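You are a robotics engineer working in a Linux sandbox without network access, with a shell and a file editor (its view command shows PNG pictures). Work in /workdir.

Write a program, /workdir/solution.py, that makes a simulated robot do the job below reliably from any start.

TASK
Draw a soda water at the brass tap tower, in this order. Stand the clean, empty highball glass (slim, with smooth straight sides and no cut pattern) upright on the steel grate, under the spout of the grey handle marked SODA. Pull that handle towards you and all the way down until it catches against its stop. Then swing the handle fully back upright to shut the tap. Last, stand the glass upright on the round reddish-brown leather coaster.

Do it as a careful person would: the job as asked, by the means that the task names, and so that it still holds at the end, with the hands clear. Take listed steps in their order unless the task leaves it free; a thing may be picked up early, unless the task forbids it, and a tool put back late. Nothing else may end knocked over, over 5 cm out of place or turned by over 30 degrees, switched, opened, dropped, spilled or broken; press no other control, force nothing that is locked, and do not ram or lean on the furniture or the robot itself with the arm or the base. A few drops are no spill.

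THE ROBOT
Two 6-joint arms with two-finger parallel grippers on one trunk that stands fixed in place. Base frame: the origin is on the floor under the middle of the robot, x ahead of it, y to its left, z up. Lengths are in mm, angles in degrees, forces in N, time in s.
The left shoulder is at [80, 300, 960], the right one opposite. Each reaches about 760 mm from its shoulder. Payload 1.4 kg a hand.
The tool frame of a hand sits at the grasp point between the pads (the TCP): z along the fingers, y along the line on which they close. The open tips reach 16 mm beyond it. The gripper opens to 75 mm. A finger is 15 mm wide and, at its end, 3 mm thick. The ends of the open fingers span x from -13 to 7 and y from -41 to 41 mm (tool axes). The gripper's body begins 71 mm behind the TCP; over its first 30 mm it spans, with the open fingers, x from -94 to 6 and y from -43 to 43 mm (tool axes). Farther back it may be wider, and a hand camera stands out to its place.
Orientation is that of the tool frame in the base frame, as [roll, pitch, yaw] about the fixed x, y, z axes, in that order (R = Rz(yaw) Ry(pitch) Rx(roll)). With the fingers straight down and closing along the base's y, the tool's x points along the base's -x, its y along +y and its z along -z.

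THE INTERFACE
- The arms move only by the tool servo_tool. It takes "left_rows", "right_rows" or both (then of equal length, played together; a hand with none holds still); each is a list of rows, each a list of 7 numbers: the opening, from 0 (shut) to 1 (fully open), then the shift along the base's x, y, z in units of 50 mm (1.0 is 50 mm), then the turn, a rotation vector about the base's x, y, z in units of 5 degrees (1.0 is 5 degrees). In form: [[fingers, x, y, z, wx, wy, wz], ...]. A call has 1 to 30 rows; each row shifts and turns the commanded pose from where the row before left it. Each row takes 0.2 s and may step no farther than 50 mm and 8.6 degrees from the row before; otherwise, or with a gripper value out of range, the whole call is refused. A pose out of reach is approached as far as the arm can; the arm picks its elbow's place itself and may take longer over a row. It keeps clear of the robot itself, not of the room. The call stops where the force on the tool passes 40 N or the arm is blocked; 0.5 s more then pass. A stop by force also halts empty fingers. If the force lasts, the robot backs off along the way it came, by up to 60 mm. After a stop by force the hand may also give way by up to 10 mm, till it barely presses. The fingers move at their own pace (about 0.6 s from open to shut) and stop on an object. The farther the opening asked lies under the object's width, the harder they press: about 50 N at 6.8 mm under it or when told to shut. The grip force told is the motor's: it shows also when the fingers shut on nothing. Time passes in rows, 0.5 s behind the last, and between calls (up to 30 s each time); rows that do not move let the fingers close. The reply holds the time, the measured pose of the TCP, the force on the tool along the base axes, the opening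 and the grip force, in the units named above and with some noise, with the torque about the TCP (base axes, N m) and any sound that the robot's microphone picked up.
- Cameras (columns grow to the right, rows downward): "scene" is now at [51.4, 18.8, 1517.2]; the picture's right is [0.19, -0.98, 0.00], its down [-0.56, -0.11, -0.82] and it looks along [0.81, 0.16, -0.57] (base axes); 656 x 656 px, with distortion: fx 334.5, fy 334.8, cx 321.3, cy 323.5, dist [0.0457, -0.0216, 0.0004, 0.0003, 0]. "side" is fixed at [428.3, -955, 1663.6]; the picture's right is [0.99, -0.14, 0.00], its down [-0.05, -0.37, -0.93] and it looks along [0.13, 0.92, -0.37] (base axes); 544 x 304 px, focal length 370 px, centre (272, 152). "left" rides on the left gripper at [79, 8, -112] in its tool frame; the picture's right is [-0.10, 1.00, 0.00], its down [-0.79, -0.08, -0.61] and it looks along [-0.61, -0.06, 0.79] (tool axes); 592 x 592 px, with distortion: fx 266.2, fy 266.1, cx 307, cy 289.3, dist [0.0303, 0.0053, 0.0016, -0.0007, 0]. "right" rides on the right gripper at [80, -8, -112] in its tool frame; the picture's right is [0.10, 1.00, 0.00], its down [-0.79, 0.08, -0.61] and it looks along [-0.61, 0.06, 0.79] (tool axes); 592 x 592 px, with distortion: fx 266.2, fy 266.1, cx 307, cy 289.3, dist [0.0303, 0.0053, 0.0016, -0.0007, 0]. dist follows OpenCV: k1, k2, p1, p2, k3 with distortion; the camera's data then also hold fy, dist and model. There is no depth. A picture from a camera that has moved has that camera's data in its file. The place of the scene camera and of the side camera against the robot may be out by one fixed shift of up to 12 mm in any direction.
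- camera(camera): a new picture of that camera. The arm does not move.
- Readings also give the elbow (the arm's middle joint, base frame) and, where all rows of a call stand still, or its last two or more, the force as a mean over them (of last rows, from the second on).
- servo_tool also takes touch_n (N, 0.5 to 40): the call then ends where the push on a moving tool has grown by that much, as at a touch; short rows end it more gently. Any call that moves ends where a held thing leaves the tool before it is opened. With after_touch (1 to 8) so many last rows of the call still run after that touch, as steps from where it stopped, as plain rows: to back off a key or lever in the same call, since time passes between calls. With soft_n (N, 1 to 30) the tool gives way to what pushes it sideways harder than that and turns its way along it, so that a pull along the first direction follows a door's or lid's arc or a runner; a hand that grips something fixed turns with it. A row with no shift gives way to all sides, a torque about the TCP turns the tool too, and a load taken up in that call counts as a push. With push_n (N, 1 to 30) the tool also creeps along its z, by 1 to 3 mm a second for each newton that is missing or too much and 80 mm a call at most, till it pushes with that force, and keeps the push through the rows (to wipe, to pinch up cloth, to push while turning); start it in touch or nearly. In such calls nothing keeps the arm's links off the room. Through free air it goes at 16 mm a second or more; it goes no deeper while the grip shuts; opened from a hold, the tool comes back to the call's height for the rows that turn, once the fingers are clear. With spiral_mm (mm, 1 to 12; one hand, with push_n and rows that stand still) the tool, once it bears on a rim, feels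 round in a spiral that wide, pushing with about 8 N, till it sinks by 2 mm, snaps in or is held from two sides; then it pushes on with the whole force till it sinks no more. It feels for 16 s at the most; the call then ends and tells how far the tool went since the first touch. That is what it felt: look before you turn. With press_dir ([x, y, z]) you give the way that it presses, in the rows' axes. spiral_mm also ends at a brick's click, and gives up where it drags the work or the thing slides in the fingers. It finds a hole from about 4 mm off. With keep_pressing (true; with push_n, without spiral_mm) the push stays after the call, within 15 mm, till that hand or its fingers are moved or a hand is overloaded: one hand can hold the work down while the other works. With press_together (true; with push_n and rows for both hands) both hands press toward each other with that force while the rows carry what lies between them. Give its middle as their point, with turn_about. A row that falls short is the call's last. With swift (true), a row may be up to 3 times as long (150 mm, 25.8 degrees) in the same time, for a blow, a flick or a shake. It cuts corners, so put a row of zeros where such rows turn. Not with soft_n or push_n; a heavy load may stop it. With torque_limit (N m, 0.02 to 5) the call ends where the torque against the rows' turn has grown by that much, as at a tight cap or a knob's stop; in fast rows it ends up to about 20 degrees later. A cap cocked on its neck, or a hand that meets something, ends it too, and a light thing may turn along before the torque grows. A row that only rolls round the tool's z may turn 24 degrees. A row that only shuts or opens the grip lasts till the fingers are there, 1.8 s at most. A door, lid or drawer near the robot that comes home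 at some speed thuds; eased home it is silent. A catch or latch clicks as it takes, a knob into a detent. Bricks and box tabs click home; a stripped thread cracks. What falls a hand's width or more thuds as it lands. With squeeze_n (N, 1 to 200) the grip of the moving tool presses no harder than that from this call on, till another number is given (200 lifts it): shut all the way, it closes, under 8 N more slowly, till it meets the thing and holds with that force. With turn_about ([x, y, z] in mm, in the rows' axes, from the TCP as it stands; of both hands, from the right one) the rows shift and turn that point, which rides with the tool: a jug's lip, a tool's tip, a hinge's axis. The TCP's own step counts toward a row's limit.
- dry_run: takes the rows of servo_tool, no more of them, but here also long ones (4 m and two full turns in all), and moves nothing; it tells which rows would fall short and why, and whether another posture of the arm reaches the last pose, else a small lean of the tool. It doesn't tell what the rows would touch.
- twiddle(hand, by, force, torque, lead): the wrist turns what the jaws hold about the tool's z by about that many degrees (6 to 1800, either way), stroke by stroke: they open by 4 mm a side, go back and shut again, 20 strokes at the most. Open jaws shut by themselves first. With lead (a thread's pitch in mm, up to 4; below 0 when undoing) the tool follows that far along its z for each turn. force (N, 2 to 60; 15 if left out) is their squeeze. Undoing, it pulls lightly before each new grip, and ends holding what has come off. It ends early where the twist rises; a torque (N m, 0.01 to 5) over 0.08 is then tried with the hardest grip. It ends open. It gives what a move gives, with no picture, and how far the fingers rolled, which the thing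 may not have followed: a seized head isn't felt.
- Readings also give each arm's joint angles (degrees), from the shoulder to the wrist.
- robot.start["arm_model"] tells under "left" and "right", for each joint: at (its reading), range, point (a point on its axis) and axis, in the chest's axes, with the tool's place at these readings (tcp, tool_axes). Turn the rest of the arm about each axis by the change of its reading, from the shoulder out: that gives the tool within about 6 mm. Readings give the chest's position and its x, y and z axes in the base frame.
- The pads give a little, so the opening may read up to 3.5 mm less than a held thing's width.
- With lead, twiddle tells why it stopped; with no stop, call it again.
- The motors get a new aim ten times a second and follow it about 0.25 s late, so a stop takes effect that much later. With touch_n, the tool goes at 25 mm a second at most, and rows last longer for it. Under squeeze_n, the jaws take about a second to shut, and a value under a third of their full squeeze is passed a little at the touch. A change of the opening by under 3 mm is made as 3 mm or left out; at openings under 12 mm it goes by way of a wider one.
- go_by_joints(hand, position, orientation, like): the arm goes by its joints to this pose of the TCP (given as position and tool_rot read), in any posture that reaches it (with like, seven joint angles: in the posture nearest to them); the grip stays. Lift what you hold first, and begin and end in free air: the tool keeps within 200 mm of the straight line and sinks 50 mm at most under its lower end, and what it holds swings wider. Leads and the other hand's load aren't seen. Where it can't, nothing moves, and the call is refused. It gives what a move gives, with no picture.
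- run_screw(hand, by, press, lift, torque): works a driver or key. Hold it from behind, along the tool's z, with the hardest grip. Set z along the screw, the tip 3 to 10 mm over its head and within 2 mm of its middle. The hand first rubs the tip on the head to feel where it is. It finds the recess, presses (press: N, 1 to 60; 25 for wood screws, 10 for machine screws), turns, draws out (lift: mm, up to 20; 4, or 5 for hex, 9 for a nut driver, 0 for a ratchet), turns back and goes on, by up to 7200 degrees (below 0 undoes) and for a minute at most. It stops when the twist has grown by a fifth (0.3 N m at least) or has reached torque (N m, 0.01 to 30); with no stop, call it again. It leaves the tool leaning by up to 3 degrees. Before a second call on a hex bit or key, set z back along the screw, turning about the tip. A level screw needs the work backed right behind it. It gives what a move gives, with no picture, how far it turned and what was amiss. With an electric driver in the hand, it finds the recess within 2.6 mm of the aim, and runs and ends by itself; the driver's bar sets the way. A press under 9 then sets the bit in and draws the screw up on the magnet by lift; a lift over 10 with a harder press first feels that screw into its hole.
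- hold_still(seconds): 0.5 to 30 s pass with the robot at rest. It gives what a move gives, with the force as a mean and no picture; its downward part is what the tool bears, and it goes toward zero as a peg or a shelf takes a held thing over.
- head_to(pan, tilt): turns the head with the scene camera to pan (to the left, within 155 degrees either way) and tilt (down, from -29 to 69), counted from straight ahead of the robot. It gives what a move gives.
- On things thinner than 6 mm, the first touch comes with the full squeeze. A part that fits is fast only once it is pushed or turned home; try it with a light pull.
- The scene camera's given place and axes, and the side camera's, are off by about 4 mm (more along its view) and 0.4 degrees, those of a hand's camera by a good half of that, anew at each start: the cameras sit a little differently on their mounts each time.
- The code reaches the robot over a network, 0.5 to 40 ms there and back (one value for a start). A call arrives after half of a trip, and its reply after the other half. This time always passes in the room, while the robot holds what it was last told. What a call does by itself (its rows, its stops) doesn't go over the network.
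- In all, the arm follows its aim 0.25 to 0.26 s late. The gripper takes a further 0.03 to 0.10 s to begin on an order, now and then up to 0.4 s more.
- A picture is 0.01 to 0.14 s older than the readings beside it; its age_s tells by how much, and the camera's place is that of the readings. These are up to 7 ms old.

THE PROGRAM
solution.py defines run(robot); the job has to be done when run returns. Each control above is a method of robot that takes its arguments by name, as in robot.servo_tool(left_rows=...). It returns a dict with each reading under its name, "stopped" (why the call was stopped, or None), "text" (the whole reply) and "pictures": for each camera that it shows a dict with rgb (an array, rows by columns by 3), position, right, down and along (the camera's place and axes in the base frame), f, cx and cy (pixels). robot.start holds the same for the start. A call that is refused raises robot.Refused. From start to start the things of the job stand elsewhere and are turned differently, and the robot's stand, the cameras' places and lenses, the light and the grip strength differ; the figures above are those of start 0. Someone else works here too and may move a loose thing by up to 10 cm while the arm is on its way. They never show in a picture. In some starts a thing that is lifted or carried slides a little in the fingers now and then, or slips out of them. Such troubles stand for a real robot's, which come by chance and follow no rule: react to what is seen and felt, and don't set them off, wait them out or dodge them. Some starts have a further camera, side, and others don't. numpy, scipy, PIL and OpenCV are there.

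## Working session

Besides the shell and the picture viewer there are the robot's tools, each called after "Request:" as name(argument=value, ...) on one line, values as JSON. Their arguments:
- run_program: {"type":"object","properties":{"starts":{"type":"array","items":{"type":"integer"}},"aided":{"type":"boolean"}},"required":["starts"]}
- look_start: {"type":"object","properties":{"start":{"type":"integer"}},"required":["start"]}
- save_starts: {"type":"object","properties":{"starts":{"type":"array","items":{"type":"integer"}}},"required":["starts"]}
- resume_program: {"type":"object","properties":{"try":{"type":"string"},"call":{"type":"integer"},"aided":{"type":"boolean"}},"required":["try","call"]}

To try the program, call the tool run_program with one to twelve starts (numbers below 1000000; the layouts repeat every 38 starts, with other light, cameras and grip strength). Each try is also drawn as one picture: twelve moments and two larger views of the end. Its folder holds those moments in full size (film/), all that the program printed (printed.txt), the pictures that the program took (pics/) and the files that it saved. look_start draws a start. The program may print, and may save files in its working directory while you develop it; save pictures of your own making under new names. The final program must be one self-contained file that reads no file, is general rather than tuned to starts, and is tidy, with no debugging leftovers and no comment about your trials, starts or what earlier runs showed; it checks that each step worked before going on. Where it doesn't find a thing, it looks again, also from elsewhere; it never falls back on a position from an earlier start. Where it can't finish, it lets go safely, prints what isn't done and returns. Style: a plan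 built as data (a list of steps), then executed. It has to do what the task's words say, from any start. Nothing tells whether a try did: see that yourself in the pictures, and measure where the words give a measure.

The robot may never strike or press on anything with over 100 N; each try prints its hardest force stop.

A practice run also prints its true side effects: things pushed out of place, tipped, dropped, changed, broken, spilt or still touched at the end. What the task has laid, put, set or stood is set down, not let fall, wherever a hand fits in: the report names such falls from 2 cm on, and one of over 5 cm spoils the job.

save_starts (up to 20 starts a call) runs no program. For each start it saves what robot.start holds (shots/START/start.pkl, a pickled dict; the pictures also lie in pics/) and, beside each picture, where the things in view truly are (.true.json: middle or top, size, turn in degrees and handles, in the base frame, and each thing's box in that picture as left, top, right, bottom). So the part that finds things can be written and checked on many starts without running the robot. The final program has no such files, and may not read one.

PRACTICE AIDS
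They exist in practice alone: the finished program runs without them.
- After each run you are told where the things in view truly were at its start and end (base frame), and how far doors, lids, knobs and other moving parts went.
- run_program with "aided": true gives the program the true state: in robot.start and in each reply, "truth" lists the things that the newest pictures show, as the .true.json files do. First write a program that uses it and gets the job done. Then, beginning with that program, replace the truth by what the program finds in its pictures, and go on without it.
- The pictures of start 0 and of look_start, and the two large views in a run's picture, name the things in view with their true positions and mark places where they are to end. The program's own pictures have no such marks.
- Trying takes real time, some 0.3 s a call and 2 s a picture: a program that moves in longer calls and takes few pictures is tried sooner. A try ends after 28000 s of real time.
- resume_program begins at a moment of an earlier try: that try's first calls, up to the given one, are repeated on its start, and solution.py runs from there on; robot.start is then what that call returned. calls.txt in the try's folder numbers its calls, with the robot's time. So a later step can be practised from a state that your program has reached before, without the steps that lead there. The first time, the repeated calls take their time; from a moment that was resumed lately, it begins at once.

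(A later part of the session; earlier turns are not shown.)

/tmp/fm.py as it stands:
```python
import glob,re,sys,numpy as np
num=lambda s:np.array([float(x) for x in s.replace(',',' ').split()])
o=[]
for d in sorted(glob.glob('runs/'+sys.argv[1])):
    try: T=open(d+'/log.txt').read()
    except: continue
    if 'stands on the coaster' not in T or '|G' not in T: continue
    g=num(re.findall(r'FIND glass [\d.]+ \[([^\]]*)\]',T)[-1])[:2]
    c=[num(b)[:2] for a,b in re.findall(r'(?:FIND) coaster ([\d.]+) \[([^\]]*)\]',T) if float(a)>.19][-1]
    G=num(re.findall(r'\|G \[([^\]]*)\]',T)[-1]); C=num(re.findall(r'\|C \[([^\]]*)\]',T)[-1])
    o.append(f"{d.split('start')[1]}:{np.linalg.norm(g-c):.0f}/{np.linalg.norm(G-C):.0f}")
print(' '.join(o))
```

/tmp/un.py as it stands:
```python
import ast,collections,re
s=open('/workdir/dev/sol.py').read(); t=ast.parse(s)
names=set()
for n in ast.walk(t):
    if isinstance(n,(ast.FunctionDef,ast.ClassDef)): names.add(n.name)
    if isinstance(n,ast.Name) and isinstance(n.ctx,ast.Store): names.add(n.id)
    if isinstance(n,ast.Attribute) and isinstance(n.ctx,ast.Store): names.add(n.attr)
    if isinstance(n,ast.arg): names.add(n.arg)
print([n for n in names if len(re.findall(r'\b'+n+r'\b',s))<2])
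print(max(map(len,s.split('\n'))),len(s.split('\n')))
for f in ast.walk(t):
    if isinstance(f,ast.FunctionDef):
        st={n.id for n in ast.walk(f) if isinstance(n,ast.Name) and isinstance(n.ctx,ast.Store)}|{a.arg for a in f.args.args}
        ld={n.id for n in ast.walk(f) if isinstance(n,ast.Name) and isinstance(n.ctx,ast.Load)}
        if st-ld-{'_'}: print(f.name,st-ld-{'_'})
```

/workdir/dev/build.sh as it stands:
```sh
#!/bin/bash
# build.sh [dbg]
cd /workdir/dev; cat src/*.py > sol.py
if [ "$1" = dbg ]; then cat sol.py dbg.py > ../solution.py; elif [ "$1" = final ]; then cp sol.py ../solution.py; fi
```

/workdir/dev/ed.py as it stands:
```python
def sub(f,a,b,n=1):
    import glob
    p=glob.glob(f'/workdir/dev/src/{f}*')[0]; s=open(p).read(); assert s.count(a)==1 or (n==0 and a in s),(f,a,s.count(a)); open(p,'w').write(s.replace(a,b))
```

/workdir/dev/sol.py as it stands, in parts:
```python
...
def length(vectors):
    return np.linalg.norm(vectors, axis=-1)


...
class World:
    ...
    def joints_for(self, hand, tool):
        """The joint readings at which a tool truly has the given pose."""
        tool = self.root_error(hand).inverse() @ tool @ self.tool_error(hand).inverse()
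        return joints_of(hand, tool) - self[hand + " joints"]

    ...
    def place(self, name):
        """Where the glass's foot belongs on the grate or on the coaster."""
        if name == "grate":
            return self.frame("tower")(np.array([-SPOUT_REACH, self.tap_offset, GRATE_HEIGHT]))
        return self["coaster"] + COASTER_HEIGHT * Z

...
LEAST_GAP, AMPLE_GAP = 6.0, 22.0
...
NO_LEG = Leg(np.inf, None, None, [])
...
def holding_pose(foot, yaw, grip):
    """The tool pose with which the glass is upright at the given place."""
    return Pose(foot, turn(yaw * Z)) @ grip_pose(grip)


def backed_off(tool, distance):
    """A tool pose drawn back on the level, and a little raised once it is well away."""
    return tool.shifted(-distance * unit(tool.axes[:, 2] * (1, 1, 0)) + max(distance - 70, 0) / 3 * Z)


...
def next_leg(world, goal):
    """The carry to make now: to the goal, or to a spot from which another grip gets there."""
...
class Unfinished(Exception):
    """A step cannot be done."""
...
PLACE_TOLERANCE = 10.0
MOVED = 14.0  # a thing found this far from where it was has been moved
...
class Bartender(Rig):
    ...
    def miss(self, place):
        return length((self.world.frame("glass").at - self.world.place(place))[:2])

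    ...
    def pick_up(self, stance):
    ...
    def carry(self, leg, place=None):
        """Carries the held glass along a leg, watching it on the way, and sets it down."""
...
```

View /workdir/runs/021_start1002/film.png

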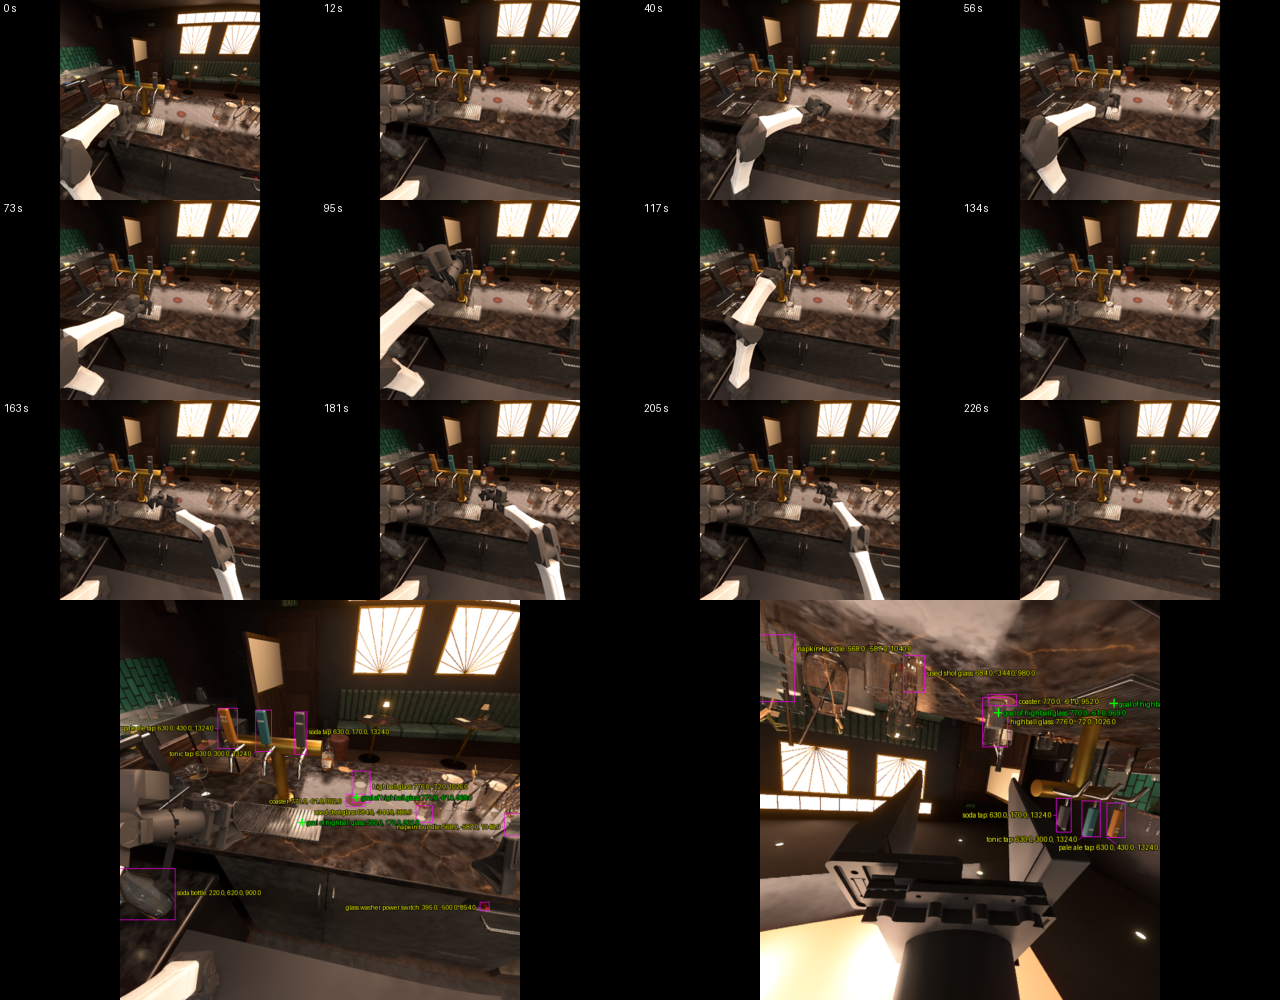

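```bash
cd /workdir; cp solution.py dev/final_v1.py; tail -42 runs/021_start1002/calls.txt | tr '\n' ';'
```

```text
126 178.9 s servo_tool;127 178.9 s camera;128 180.5 s servo_tool;129 180.5 s camera;130 181.0 s camera;131 184.1 s servo_tool;132 184.1 s camera;133 185.9 s servo_tool;134 185.9 s camera;135 187.8 s servo_tool;136 187.8 s camera;137 188.4 s camera;138 191.4 s servo_tool;139 191.4 s camera;140 193.2 s servo_tool;141 193.2 s camera;142 194.9 s servo_tool;143 194.9 s camera;144 195.4 s camera;145 198.6 s servo_tool;146 198.6 s camera;147 200.2 s servo_tool;148 200.2 s camera;149 200.7 s camera;150 203.4 s servo_tool;151 204.2 s servo_tool;152 204.9 s servo_tool;153 204.9 s camera;154 205.4 s camera;155 208.2 s servo_tool;156 208.9 s servo_tool;157 209.6 s servo_tool;158 210.7 s servo_tool;159 213.2 s servo_tool;160 214.5 s servo_tool;161 216.4 s servo_tool;162 216.4 s camera;163 220.0 s servo_tool;164 224.6 s servo_tool;165 224.6 s camera;166 225.1 s camera;167 225.5 s camera;
```

```bash
cd /workdir/dev; ./build.sh dbg
```

```text
(no output)
```

Request:
run_program(starts=[1002,128,166,204], aided=true)

```text
start 1002: the program ran to its end; ended at 213 s after 163 calls; force stops 0; side effects: none; picture: runs/022_start1002/film.png
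truly, at the start (base frame, mm): highball glass middle [510.0, -86.0, 1023.0], turned 107.0 degrees; soda tap stand top [560.0, 170.0, 962.0], turned -90.0 degrees; soda tap middle [630.0, 170.0, 1324.0], turned to 0.0 degrees (shut 0.0, open 40.0); coaster middle [770.0, -61.0, 952.0], turned -127.0 degrees; glass washer power switch middle [395.0, -500.0, 854.0], turned to 36.0 degrees (shut 0.0, open 36.0); napkin bundle middle [568.0, -587.0, 1040.0], turned 70.0 degrees; soda bottle middle [220.0, 620.0, 900.0], turned 90.0 degrees; rinser star middle [510.0, 630.0, 975.0], slid to -0.0 (shut 0.0, open 8.0); water glass middle [600.0, -599.0, 1003.0], turned 90.0 degrees; whisky bottle middle [540.0, -754.0, 1077.0], turned 78.0 degrees; tonic tap middle [630.0, 300.0, 1324.0], turned to 0.0 degrees (shut 0.0, open 40.0); glass washer wash key middle [404.0, -830.0, 855.0], slid to -0.0 (shut 0.0, open 3.0); pale ale tap middle [630.0, 430.0, 1324.0], turned to 0.0 degrees (shut 0.0, open 40.0)
truly, at the end (base frame, mm): highball glass middle [775.0, -68.0, 1026.0], turned 131.0 degrees; soda tap stand top [560.0, 170.0, 962.0], turned -90.0 degrees; soda tap middle [630.0, 170.0, 1324.0], turned to -0.0 degrees (shut 0.0, open 40.0); coaster middle [770.0, -61.0, 952.0], turned -127.0 degrees; tonic tap middle [630.0, 300.0, 1324.0], turned to 0.0 degrees (shut 0.0, open 40.0); pale ale tap middle [630.0, 430.0, 1324.0], turned to 0.0 degrees (shut 0.0, open 40.0); glass washer power switch middle [395.0, -500.0, 854.0], turned to 36.0 degrees (shut 0.0, open 36.0); napkin bundle middle [568.0, -587.0, 1040.0], turned 70.0 degrees; rinser star middle [510.0, 630.0, 975.0], slid to -0.0 (shut 0.0, open 8.0); soda bottle middle [220.0, 620.0, 900.0], turned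 90.0 degrees; used shot glass middle [684.0, -344.0, 980.0], turned 127.0 degrees
truly, parts that move: soda tap turns from 0 (shut) to 40 (open) degrees: 0 at the start, 0 to 40 on the way, -0 at the end; glass washer power switch turns from 0 (shut) to 36 (open) degrees: 36 at the start, 36 to 36 on the way, 36 at the end; rinser star slides from 0 (shut) to 8 (open) mm: -0 at the start, -0 to -0 on the way, -0 at the end; tonic tap turns from 0 (shut) to 40 (open) degrees: 0 at the start, 0 to 0 on the way, 0 at the end; glass washer wash key slides from 0 (shut) to 3 (open) mm: -0 at the start, -0 to -0 on the way, -0 at the end; pale ale tap turns from 0 (shut) to 40 (open) degrees: 0 at the start, 0 to 0 on the way, 0 at the end
The soda water stands on the coaster.

start 128: the program ran to its end; ended at 213 s after 164 calls; force stops 0; side effects: none; picture: runs/022_start128/film.png
truly, at the start (base frame, mm): highball glass middle [510.0, -86.0, 1023.0], turned 107.0 degrees; soda tap stand top [560.0, 170.0, 962.0], turned -90.0 degrees; soda tap middle [630.0, 170.0, 1324.0], turned to 0.0 degrees (shut 0.0, open 40.0); coaster middle [770.0, -61.0, 952.0], turned -127.0 degrees; glass washer power switch middle [395.0, -500.0, 854.0], turned to 36.0 degrees (shut 0.0, open 36.0); napkin bundle middle [568.0, -587.0, 1040.0], turned 70.0 degrees; soda bottle middle [220.0, 620.0, 900.0], turned 90.0 degrees; rinser star middle [510.0, 630.0, 975.0], slid to -0.0 (shut 0.0, open 8.0); water glass middle [600.0, -599.0, 1003.0], turned 90.0 degrees; whisky bottle middle [540.0, -754.0, 1077.0], turned 78.0 degrees; tonic tap middle [630.0, 300.0, 1324.0], turned to 0.0 degrees (shut 0.0, open 40.0); glass washer wash key middle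 [404.0, -830.0, 855.0], slid to -0.0 (shut 0.0, open 3.0); pale ale tap middle [630.0, 430.0, 1324.0], turned to 0.0 degrees (shut 0.0, open 40.0)
truly, at the end (base frame, mm): highball glass middle [771.0, -67.0, 1026.0], turned 133.0 degrees; soda tap stand top [560.0, 170.0, 962.0], turned -90.0 degrees; soda tap middle [630.0, 170.0, 1324.0], turned to 0.0 degrees (shut 0.0, open 40.0); coaster middle [770.0, -61.0, 952.0], turned -127.0 degrees; tonic tap middle [630.0, 300.0, 1324.0], turned to 0.0 degrees (shut 0.0, open 40.0); pale ale tap middle [630.0, 430.0, 1324.0], turned to 0.0 degrees (shut 0.0, open 40.0); glass washer power switch middle [395.0, -500.0, 854.0], turned to 36.0 degrees (shut 0.0, open 36.0); napkin bundle middle [568.0, -587.0, 1040.0], turned 70.0 degrees; rinser star middle [510.0, 630.0, 975.0], slid to -0.0 (shut 0.0, open 8.0); soda bottle middle [220.0, 620.0, 900.0], turned 90.0 degrees; used shot glass middle [684.0, -344.0, 980.0], turned 127.0 degrees
truly, parts that move: soda tap turns from 0 (shut) to 40 (open) degrees: 0 at the start, 0 to 40 on the way, 0 at the end; glass washer power switch turns from 0 (shut) to 36 (open) degrees: 36 at the start, 36 to 36 on the way, 36 at the end; rinser star slides from 0 (shut) to 8 (open) mm: -0 at the start, -0 to -0 on the way, -0 at the end; tonic tap turns from 0 (shut) to 40 (open) degrees: 0 at the start, 0 to 0 on the way, 0 at the end; glass washer wash key slides from 0 (shut) to 3 (open) mm: -0 at the start, -0 to -0 on the way, -0 at the end; pale ale tap turns from 0 (shut) to 40 (open) degrees: 0 at the start, 0 to 0 on the way, 0 at the end
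The soda water stands on the coaster.

start 166: the program ran to its end; ended at 213 s after 165 calls; force stops 0; side effects: none; picture: runs/022_start166/film.png
truly, at the start (base frame, mm): highball glass middle [510.0, -86.0, 1023.0], turned 107.0 degrees; soda tap stand top [560.0, 170.0, 962.0], turned -90.0 degrees; soda tap middle [630.0, 170.0, 1324.0], turned to 0.0 degrees (shut 0.0, open 40.0); coaster middle [770.0, -61.0, 952.0], turned -127.0 degrees; glass washer power switch middle [395.0, -500.0, 854.0], turned to 36.0 degrees (shut 0.0, open 36.0); napkin bundle middle [568.0, -587.0, 1040.0], turned 70.0 degrees; soda bottle middle [220.0, 620.0, 900.0], turned 90.0 degrees; rinser star middle [510.0, 630.0, 975.0], slid to -0.0 (shut 0.0, open 8.0); water glass middle [600.0, -599.0, 1003.0], turned 90.0 degrees; whisky bottle middle [540.0, -754.0, 1077.0], turned 78.0 degrees; tonic tap middle [630.0, 300.0, 1324.0], turned to 0.0 degrees (shut 0.0, open 40.0); glass washer wash key middle [404.0, -830.0, 855.0], slid to -0.0 (shut 0.0, open 3.0); pale ale tap middle [630.0, 430.0, 1324.0], turned to 0.0 degrees (shut 0.0, open 40.0)
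truly, at the end (base frame, mm): highball glass middle [764.0, -67.0, 1026.0], turned 85.0 degrees; soda tap stand top [560.0, 170.0, 962.0], turned -90.0 degrees; soda tap middle [630.0, 170.0, 1324.0], turned to -0.0 degrees (shut 0.0, open 40.0); coaster middle [770.0, -61.0, 952.0], turned -127.0 degrees; tonic tap middle [630.0, 300.0, 1324.0], turned to 0.0 degrees (shut 0.0, open 40.0); pale ale tap middle [630.0, 430.0, 1324.0], turned to 0.0 degrees (shut 0.0, open 40.0); glass washer power switch middle [395.0, -500.0, 854.0], turned to 36.0 degrees (shut 0.0, open 36.0); napkin bundle middle [568.0, -587.0, 1040.0], turned 70.0 degrees; rinser star middle [510.0, 630.0, 975.0], slid to -0.0 (shut 0.0, open 8.0); soda bottle middle [220.0, 620.0, 900.0], turned 90.0 degrees; used shot glass middle [684.0, -344.0, 980.0], turned 127.0 degrees
truly, parts that move: soda tap turns from 0 (shut) to 40 (open) degrees: 0 at the start, 0 to 40 on the way, -0 at the end; glass washer power switch turns from 0 (shut) to 36 (open) degrees: 36 at the start, 36 to 36 on the way, 36 at the end; rinser star slides from 0 (shut) to 8 (open) mm: -0 at the start, -0 to -0 on the way, -0 at the end; tonic tap turns from 0 (shut) to 40 (open) degrees: 0 at the start, 0 to 0 on the way, 0 at the end; glass washer wash key slides from 0 (shut) to 3 (open) mm: -0 at the start, -0 to -0 on the way, -0 at the end; pale ale tap turns from 0 (shut) to 40 (open) degrees: 0 at the start, 0 to 0 on the way, 0 at the end
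The soda water stands on the coaster.

start 204: the program ran to its end; ended at 205 s after 160 calls; force stops 0; side effects: none; picture: runs/022_start204/film.png
truly, at the start (base frame, mm): highball glass middle [510.0, -86.0, 1023.0], turned 107.0 degrees; soda tap stand top [560.0, 170.0, 962.0], turned -90.0 degrees; soda tap middle [630.0, 170.0, 1324.0], turned to 0.0 degrees (shut 0.0, open 40.0); coaster middle [770.0, -61.0, 952.0], turned -127.0 degrees; glass washer power switch middle [395.0, -500.0, 854.0], turned to 36.0 degrees (shut 0.0, open 36.0); napkin bundle middle [568.0, -587.0, 1040.0], turned 70.0 degrees; soda bottle middle [220.0, 620.0, 900.0], turned 90.0 degrees; rinser star middle [510.0, 630.0, 975.0], slid to -0.0 (shut 0.0, open 8.0); water glass middle [600.0, -599.0, 1003.0], turned 90.0 degrees; whisky bottle middle [540.0, -754.0, 1077.0], turned 78.0 degrees; tonic tap middle [630.0, 300.0, 1324.0], turned to 0.0 degrees (shut 0.0, open 40.0); glass washer wash key middle [404.0, -830.0, 855.0], slid to -0.0 (shut 0.0, open 3.0); pale ale tap middle [630.0, 430.0, 1324.0], turned to 0.0 degrees (shut 0.0, open 40.0)
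truly, at the end (base frame, mm): highball glass middle [776.0, -69.0, 1026.0], turned 85.0 degrees; soda tap stand top [560.0, 170.0, 962.0], turned -90.0 degrees; soda tap middle [630.0, 170.0, 1324.0], turned to -0.0 degrees (shut 0.0, open 40.0); coaster middle [770.0, -61.0, 952.0], turned -127.0 degrees; tonic tap middle [630.0, 300.0, 1324.0], turned to 0.0 degrees (shut 0.0, open 40.0); pale ale tap middle [630.0, 430.0, 1324.0], turned to 0.0 degrees (shut 0.0, open 40.0); glass washer power switch middle [395.0, -500.0, 854.0], turned to 36.0 degrees (shut 0.0, open 36.0); napkin bundle middle [568.0, -587.0, 1040.0], turned 70.0 degrees; soda bottle middle [220.0, 620.0, 900.0], turned 90.0 degrees; used shot glass middle [684.0, -344.0, 980.0], turned 127.0 degrees
truly, parts that move: soda tap turns from 0 (shut) to 40 (open) degrees: 0 at the start, 0 to 40 on the way, -0 at the end; glass washer power switch turns from 0 (shut) to 36 (open) degrees: 36 at the start, 36 to 36 on the way, 36 at the end; rinser star slides from 0 (shut) to 8 (open) mm: -0 at the start, -0 to -0 on the way, -0 at the end; tonic tap turns from 0 (shut) to 40 (open) degrees: 0 at the start, 0 to 0 on the way, 0 at the end; glass washer wash key slides from 0 (shut) to 3 (open) mm: -0 at the start, -0 to -0 on the way, -0 at the end; pale ale tap turns from 0 (shut) to 40 (open) degrees: 0 at the start, 0 to 0 on the way, 0 at the end
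The soda water stands on the coaster.
```

```bash
cd /workdir; for s in 1002 204; do echo "=== $s"; grep "== pick" runs/022_start$s/log.txt | tail -1; grep -v "  try " runs/022_start$s/log.txt | tail -42 | grep -v "PIC scene$\|PIC left$" | cut -c1-150; done; python /tmp/fm.py '022*'
```

```text
=== 1002
== pick right (0, 0, -5, 0, 120) [558.1 178.2 962.4] 20 2.94
     glass 0.20 s0.6 mid [749.4 -33.5] z 957.1 t 1.4 grip [  1.    0.4  -4.6   0.5 135.9]
#143 186.2 r n3 at [ 759.  -56. 1087.] err [ 1.3 -2.2 -4.2] 0.3 q3 19 F[-8. -2. -4.] w63.5 glass [763.5 -55.4 965.5]
#144 PIC right |G [773.0, -71.0] z960.0 t0
     tower 0.05 s0.1 [627.9 178.2   0.7] e [-9.1 15.2  6.2 -0.9 -2.2  0.5]
     glass 0.33 s0.6 mid [763.4 -55.2] z 965.7 t 0.4 grip [ -0.3   0.3  -5.    0.8 121.3]
     glass 0.31 s0.6 mid [762.9 -55.2] z 963.5 t 0.6 grip [  0.7   0.2  -3.6   0.5 123.8]
#145 PIC scene |G [773.0, -71.0] z962.0 t0
     tower 0.34 s0.9 [627.9 178.2   0.7] e [-1.7  4.3  3.5 -0.2  0.1  0.3]
     FIND coaster 0.31 [767.2 -50.8 950. ]
#146 189.1 r n1 at [ 758.  -52. 1098.] err [-1.3  0.9 14. ] 1.9 q3 18 F[-7. -1. -3.] w63.5 glass [766.9 -48.8 976.8]
#147 190.1 r n2 at [ 760.  -52. 1080.] err [ 0.1 -0.3 -4.2] 0.7 q3 16 F[-0. -0. -2.] w63.5 glass [763.3 -51.5 958.8]
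#148 190.8 r n1 at [ 760.  -55. 1091.] err [ 0.5 -2.2  7.7] 1.2 q3 16 F[-4. -1. -1.] w63.5 glass [767.5 -53.5 970.3]
#149 PIC right |G [774.0, -62.0] z958.0 t0
     tower 0.04 s0.1 [627.9 178.2   0.7] e [-9.7 14.8  5.  -0.9 -2.1  0.5]
     glass 0.34 s0.6 mid [766.6 -53.4] z 969.1 t 1.0 grip [ -0.3   0.2  -5.3   0.7 122.4]
     glass 0.33 s0.6 mid [766.  -53.3] z 966.2 t 2.6 grip [  1.3   0.1  -3.4   0.4 125.8]
#150 PIC scene |G [773.0, -63.0] z963.0 t0
     tower 0.34 s0.9 [627.9 178.2   0.7] e [-1.6  4.3  3.6 -0.2  0.1  0.3]
     FIND coaster 0.30 [767.  -50.7 950. ]
#151 194.1 r n1 at [ 762.  -51. 1056.] err [  1.    1.3 -25.6] 3.0 q3 15 F[ 3. -1. -5.] w63.5 glass [761.2 -52.3 933.9]
#152 195.3 r n3 at [ 759.  -52. 1099.] err [-1.9  0.5 17.7] 2.0 q3 17 F[-5. -1. -5.] w63.5 glass [767.7 -49.7 976.9]
#153 196.4 r n2 at [ 760.  -45. 1062.] err [ -0.5   7.1 -19.6] 1.9 q3 18 F[ 9.  4. -6.] w63.5 glass [762.  -45.8 939.9]
#154 197.7 r n4 at [ 763.  -53. 1078.] err [ 1.1 -1.2  2. ] 0.3 q3 16 F[ 4.  2. -5.] w63.5 glass [768.3 -50.9 955.5]
== rest_glass right
#155 200.3 r relax at [ 761.1  -52.4 1086.5] F[-7. -2. -1.] w63.1 glass [769.3 -49.9 964.3]
#156 202.2 r open at [ 760.9  -51.8 1086.5] F[0. 1. 0.] w74.9
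#157 204.1 r n7 at [ 704.  -77. 1077.] err [ 4.  -3.9 -9.1] 1.1 q3 70 F[8. 2. 1.] w74.9
#158 PIC right |G [775.0, -68.0] z954.0 t0
     glass 0.31 s0.8 [770.7 -53.6 954.1]
     tower 0.31 s0.1 [627.9 178.2   0.7] e [-9.7 14.5  8.9 -0.7 -2.5 -0.1]
#159 207.7 r n13 at [ 581. -118. 1095.] err [0.6 0.2 0.9] 0.1 q3 109 F[ 4.  1. -1.] w74.9
#160 212.2 r n20 at [ 303. -293. 1188.] err [-4.4  2.2  5.2] 1.0 q3 98 F[-0.  2. -4.] w74.9
     tower 0.35 s0.9 [627.9 178.2   0.7] e [-1.6  4.4  3.7 -0.2  0.1  0.3]
     tower 0.35 s0.7 [627.9 178.2   0.7] e [  1.3  -0.8 -14.2  -1.1   6.    0.6]
#163 PIC right
     tower 0.28 s0.8 [627.9 178.2   0.7] e [-2.7  8.1 10.4 -1.8 -2.7  0.7]
     FIND glass 0.23 [774.1 -54.6 954.2]
     FIND coaster 0.39 [766.7 -50.6 950. ]
>>> The soda water stands on the coaster.
cpu 71
=== 204
== pick right (0, 0, -5, 0, 120) [563.8 176.1 962.5] 67 2.94
#142 PIC right |G [753.0, -47.0] z965.0 t1
     tower 0.35 s0.1 [627.8 177.4   0.6] e [-7.4 14.4  5.8 -1.2 -1.9  0.4]
     glass 0.31 s0.6 mid [750.4 -34.7] z 966.7 t 0.9 grip [ -0.3  -0.4  -6.    0.8 120.7]
     glass 0.31 s0.6 mid [750.2 -34.7] z 964.7 t 0.0 grip [  0.7  -0.4  -5.1   0.7 123. ]
#143 179.9 r n3 at [ 759.  -55. 1092.] err [ 0.7 -0.7  0.5] 0.4 q3 27 F[-8. -2. -5.] w63.4 glass [765.7 -53.8 970.9]
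#144 PIC right |G [771.0, -69.0] z966.0 t0
     tower 0.05 s0.1 [627.8 177.4   0.6] e [-6.7 14.9  6.4 -1.3 -1.9  0.4]
     glass 0.34 s0.6 mid [765.4 -54. ] z 971.5 t 0.4 grip [ -0.3  -0.4  -6.2   0.8 120.1]
     glass 0.32 s0.6 mid [764.9 -54. ] z 968.6 t 1.8 grip [  1.1  -0.4  -4.5   0.6 123.4]
     tower 0.34 s0.9 [627.8 177.4   0.6] e [-2.1  4.9  1.6 -0.2  0.4  0.6]
     FIND coaster 0.32 [767.7 -52.  950. ]
#146 182.8 r n1 at [ 761.  -52. 1088.] err [-0.7  1.2  3.7] 0.2 q3 23 F[ 3.  1. -3.] w63.4 glass [767.7 -51.  967.4]
#147 183.5 r n1 at [ 762.  -53. 1083.] err [ 0.6 -0.1 -0.9] 0.5 q3 24 F[ 4.  1. -3.] w63.4 glass [767.9 -52.  962.7]
#148 PIC right |G [775.0, -68.0] z956.0 t1
     tower 0.03 s0.1 [627.8 177.4   0.6] e [-6.9 14.7  5.8 -1.3 -1.8  0.4]
     glass 0.33 s0.6 mid [768.2 -51.9] z 962.9 t 0.1 grip [ -0.2  -0.3  -6.3   0.8 119.9]
     glass 0.33 s0.6 mid [768.  -51.9] z 961.6 t 0.5 grip [  0.3  -0.2  -5.7   0.5 121.4]
     tower 0.34 s0.9 [627.8 177.4   0.6] e [-2.1  4.9  1.7 -0.2  0.4  0.6]
     FIND coaster 0.30 [767.4 -51.9 950. ]
#150 186.9 r n2 at [ 764.  -51. 1080.] err [2.6 1.3 4.1] 1.5 q3 26 F[ 5.  1. -2.] w63.4 glass [772.6 -49.  958.7]
== rest_glass right
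#151 189.4 r relax at [ 763.   -51.3 1083.7] F[-13.  -4.  -2.] w63.4 glass [772.5 -48.8 962.6]
#152 191.9 r relax at [ 763.   -51.4 1084.2] F[-8. -2. -0.] w63.4 glass [772.3 -49.2 963. ]
#153 193.7 r open at [ 763.5  -52.7 1084.2] F[-2. -1. -0.] w75.0
#154 195.6 r n7 at [ 704.  -74. 1073.] err [  2.1  -0.3 -10.6] 0.8 q3 72 F[6. 1. 0.] w75.0
#155 PIC right |G [776.0, -69.0] z954.0 t0
     glass 0.33 s0.8 [773.9 -54.6 954.1]
     tower 0.33 s0.1 [627.8 177.4   0.6] e [-8.1 14.1  9.7 -0.9 -2.7  0.1]
#156 199.3 r n13 at [ 580. -114. 1093.] err [-0.1  1.8  2.8] 0.2 q3 110 F[ 4.  0. -1.] w75.0
#157 203.8 r n20 at [ 304. -292. 1184.] err [-3.6  1.6  3.1] 0.5 q3 98 F[1. 1. 2.] w75.0
     tower 0.34 s0.9 [627.8 177.4   0.6] e [-2.   5.   1.8 -0.2  0.4  0.6]
     tower 0.40 s0.7 [627.8 177.4   0.6] e [ -0.3  -1.1 -14.2  -1.2   6.1   0.5]
#160 PIC right
     tower 0.29 s0.8 [627.8 177.4   0.6] e [-1.9  7.6  8.  -1.7 -2.8  0.8]
     FIND glass 0.27 [775.3 -57.1 954.3]
     FIND coaster 0.43 [767.2 -51.9 950. ]
>>> The soda water stands on the coaster.
cpu 68
1002:8/9 128:8/6 166:6/8 204:10/10
```

```bash
cd /workdir/dev; cat > /tmp/e.py <<'EOF'
import sys; sys.path.insert(0,'/workdir/dev')
from ed import sub
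sub('6','''def rest_joints(hand):''','''def unstretched(world, hand, tool):
    """A tool pose, drawn back by a few mm if the arm would be too straight to steer well."""
    poses = [backed_off(tool, distance) for distance in range(7)]
    return next((pose for pose in poses if world.joints_for(hand, pose)[2] > EASY_ELBOW), poses[-1])


def rest_joints(hand):''')
sub('6','max(0, 34 - min(','max(0, EASY_ELBOW - min(')
sub('6','LEAST_GAP, AMPLE_GAP','EASY_ELBOW = 34.0  # at smaller angles the arm is nearly straight\nLEAST_GAP, AMPLE_GAP')
sub('8','''            return holding_pose(foot, yaw, self.world["grip"])
''','''            return unstretched(self.world, hand, holding_pose(foot, yaw, self.world["grip"]))
''')
sub('8','''                if self.miss(place) < PLACE_TOLERANCE:
                    return
                leg = next_leg(self.world, self.world.place(place))
                if leg.cost == np.inf:
                    raise Unfinished(f"no way to carry the glass to the {place}")
                self.pick_up(leg.start)
                self.carry(leg, place if length(leg.end.foot - self.world.place(place)) < MOVED else None)
''','''                goal = self.world.place(place)
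                leg = next_leg(self.world, goal) if self.miss(place) > CENTRED else NO_LEG
                if leg.cost < np.inf:
                    self.pick_up(leg.start)
                    self.carry(leg, place if length(leg.end.foot - goal) < MOVED else None)
                elif self.miss(place) < IN_PLACE:
                    return
                else:
                    raise Unfinished(f"no way to carry the glass to the {place}")
''')
sub('8','PLACE_TOLERANCE = 10.0','CENTRED, IN_PLACE = 10.0, 15.0  # the miss that is worth a new try, and the most that will do')
sub('8','self.miss("grate") > MOVED','self.miss("grate") > IN_PLACE')
EOF
python /tmp/e.py && ./build.sh dbg; python /tmp/un.py
```

```text
['__getitem__', '__matmul__', '__call__']
113 1361
```

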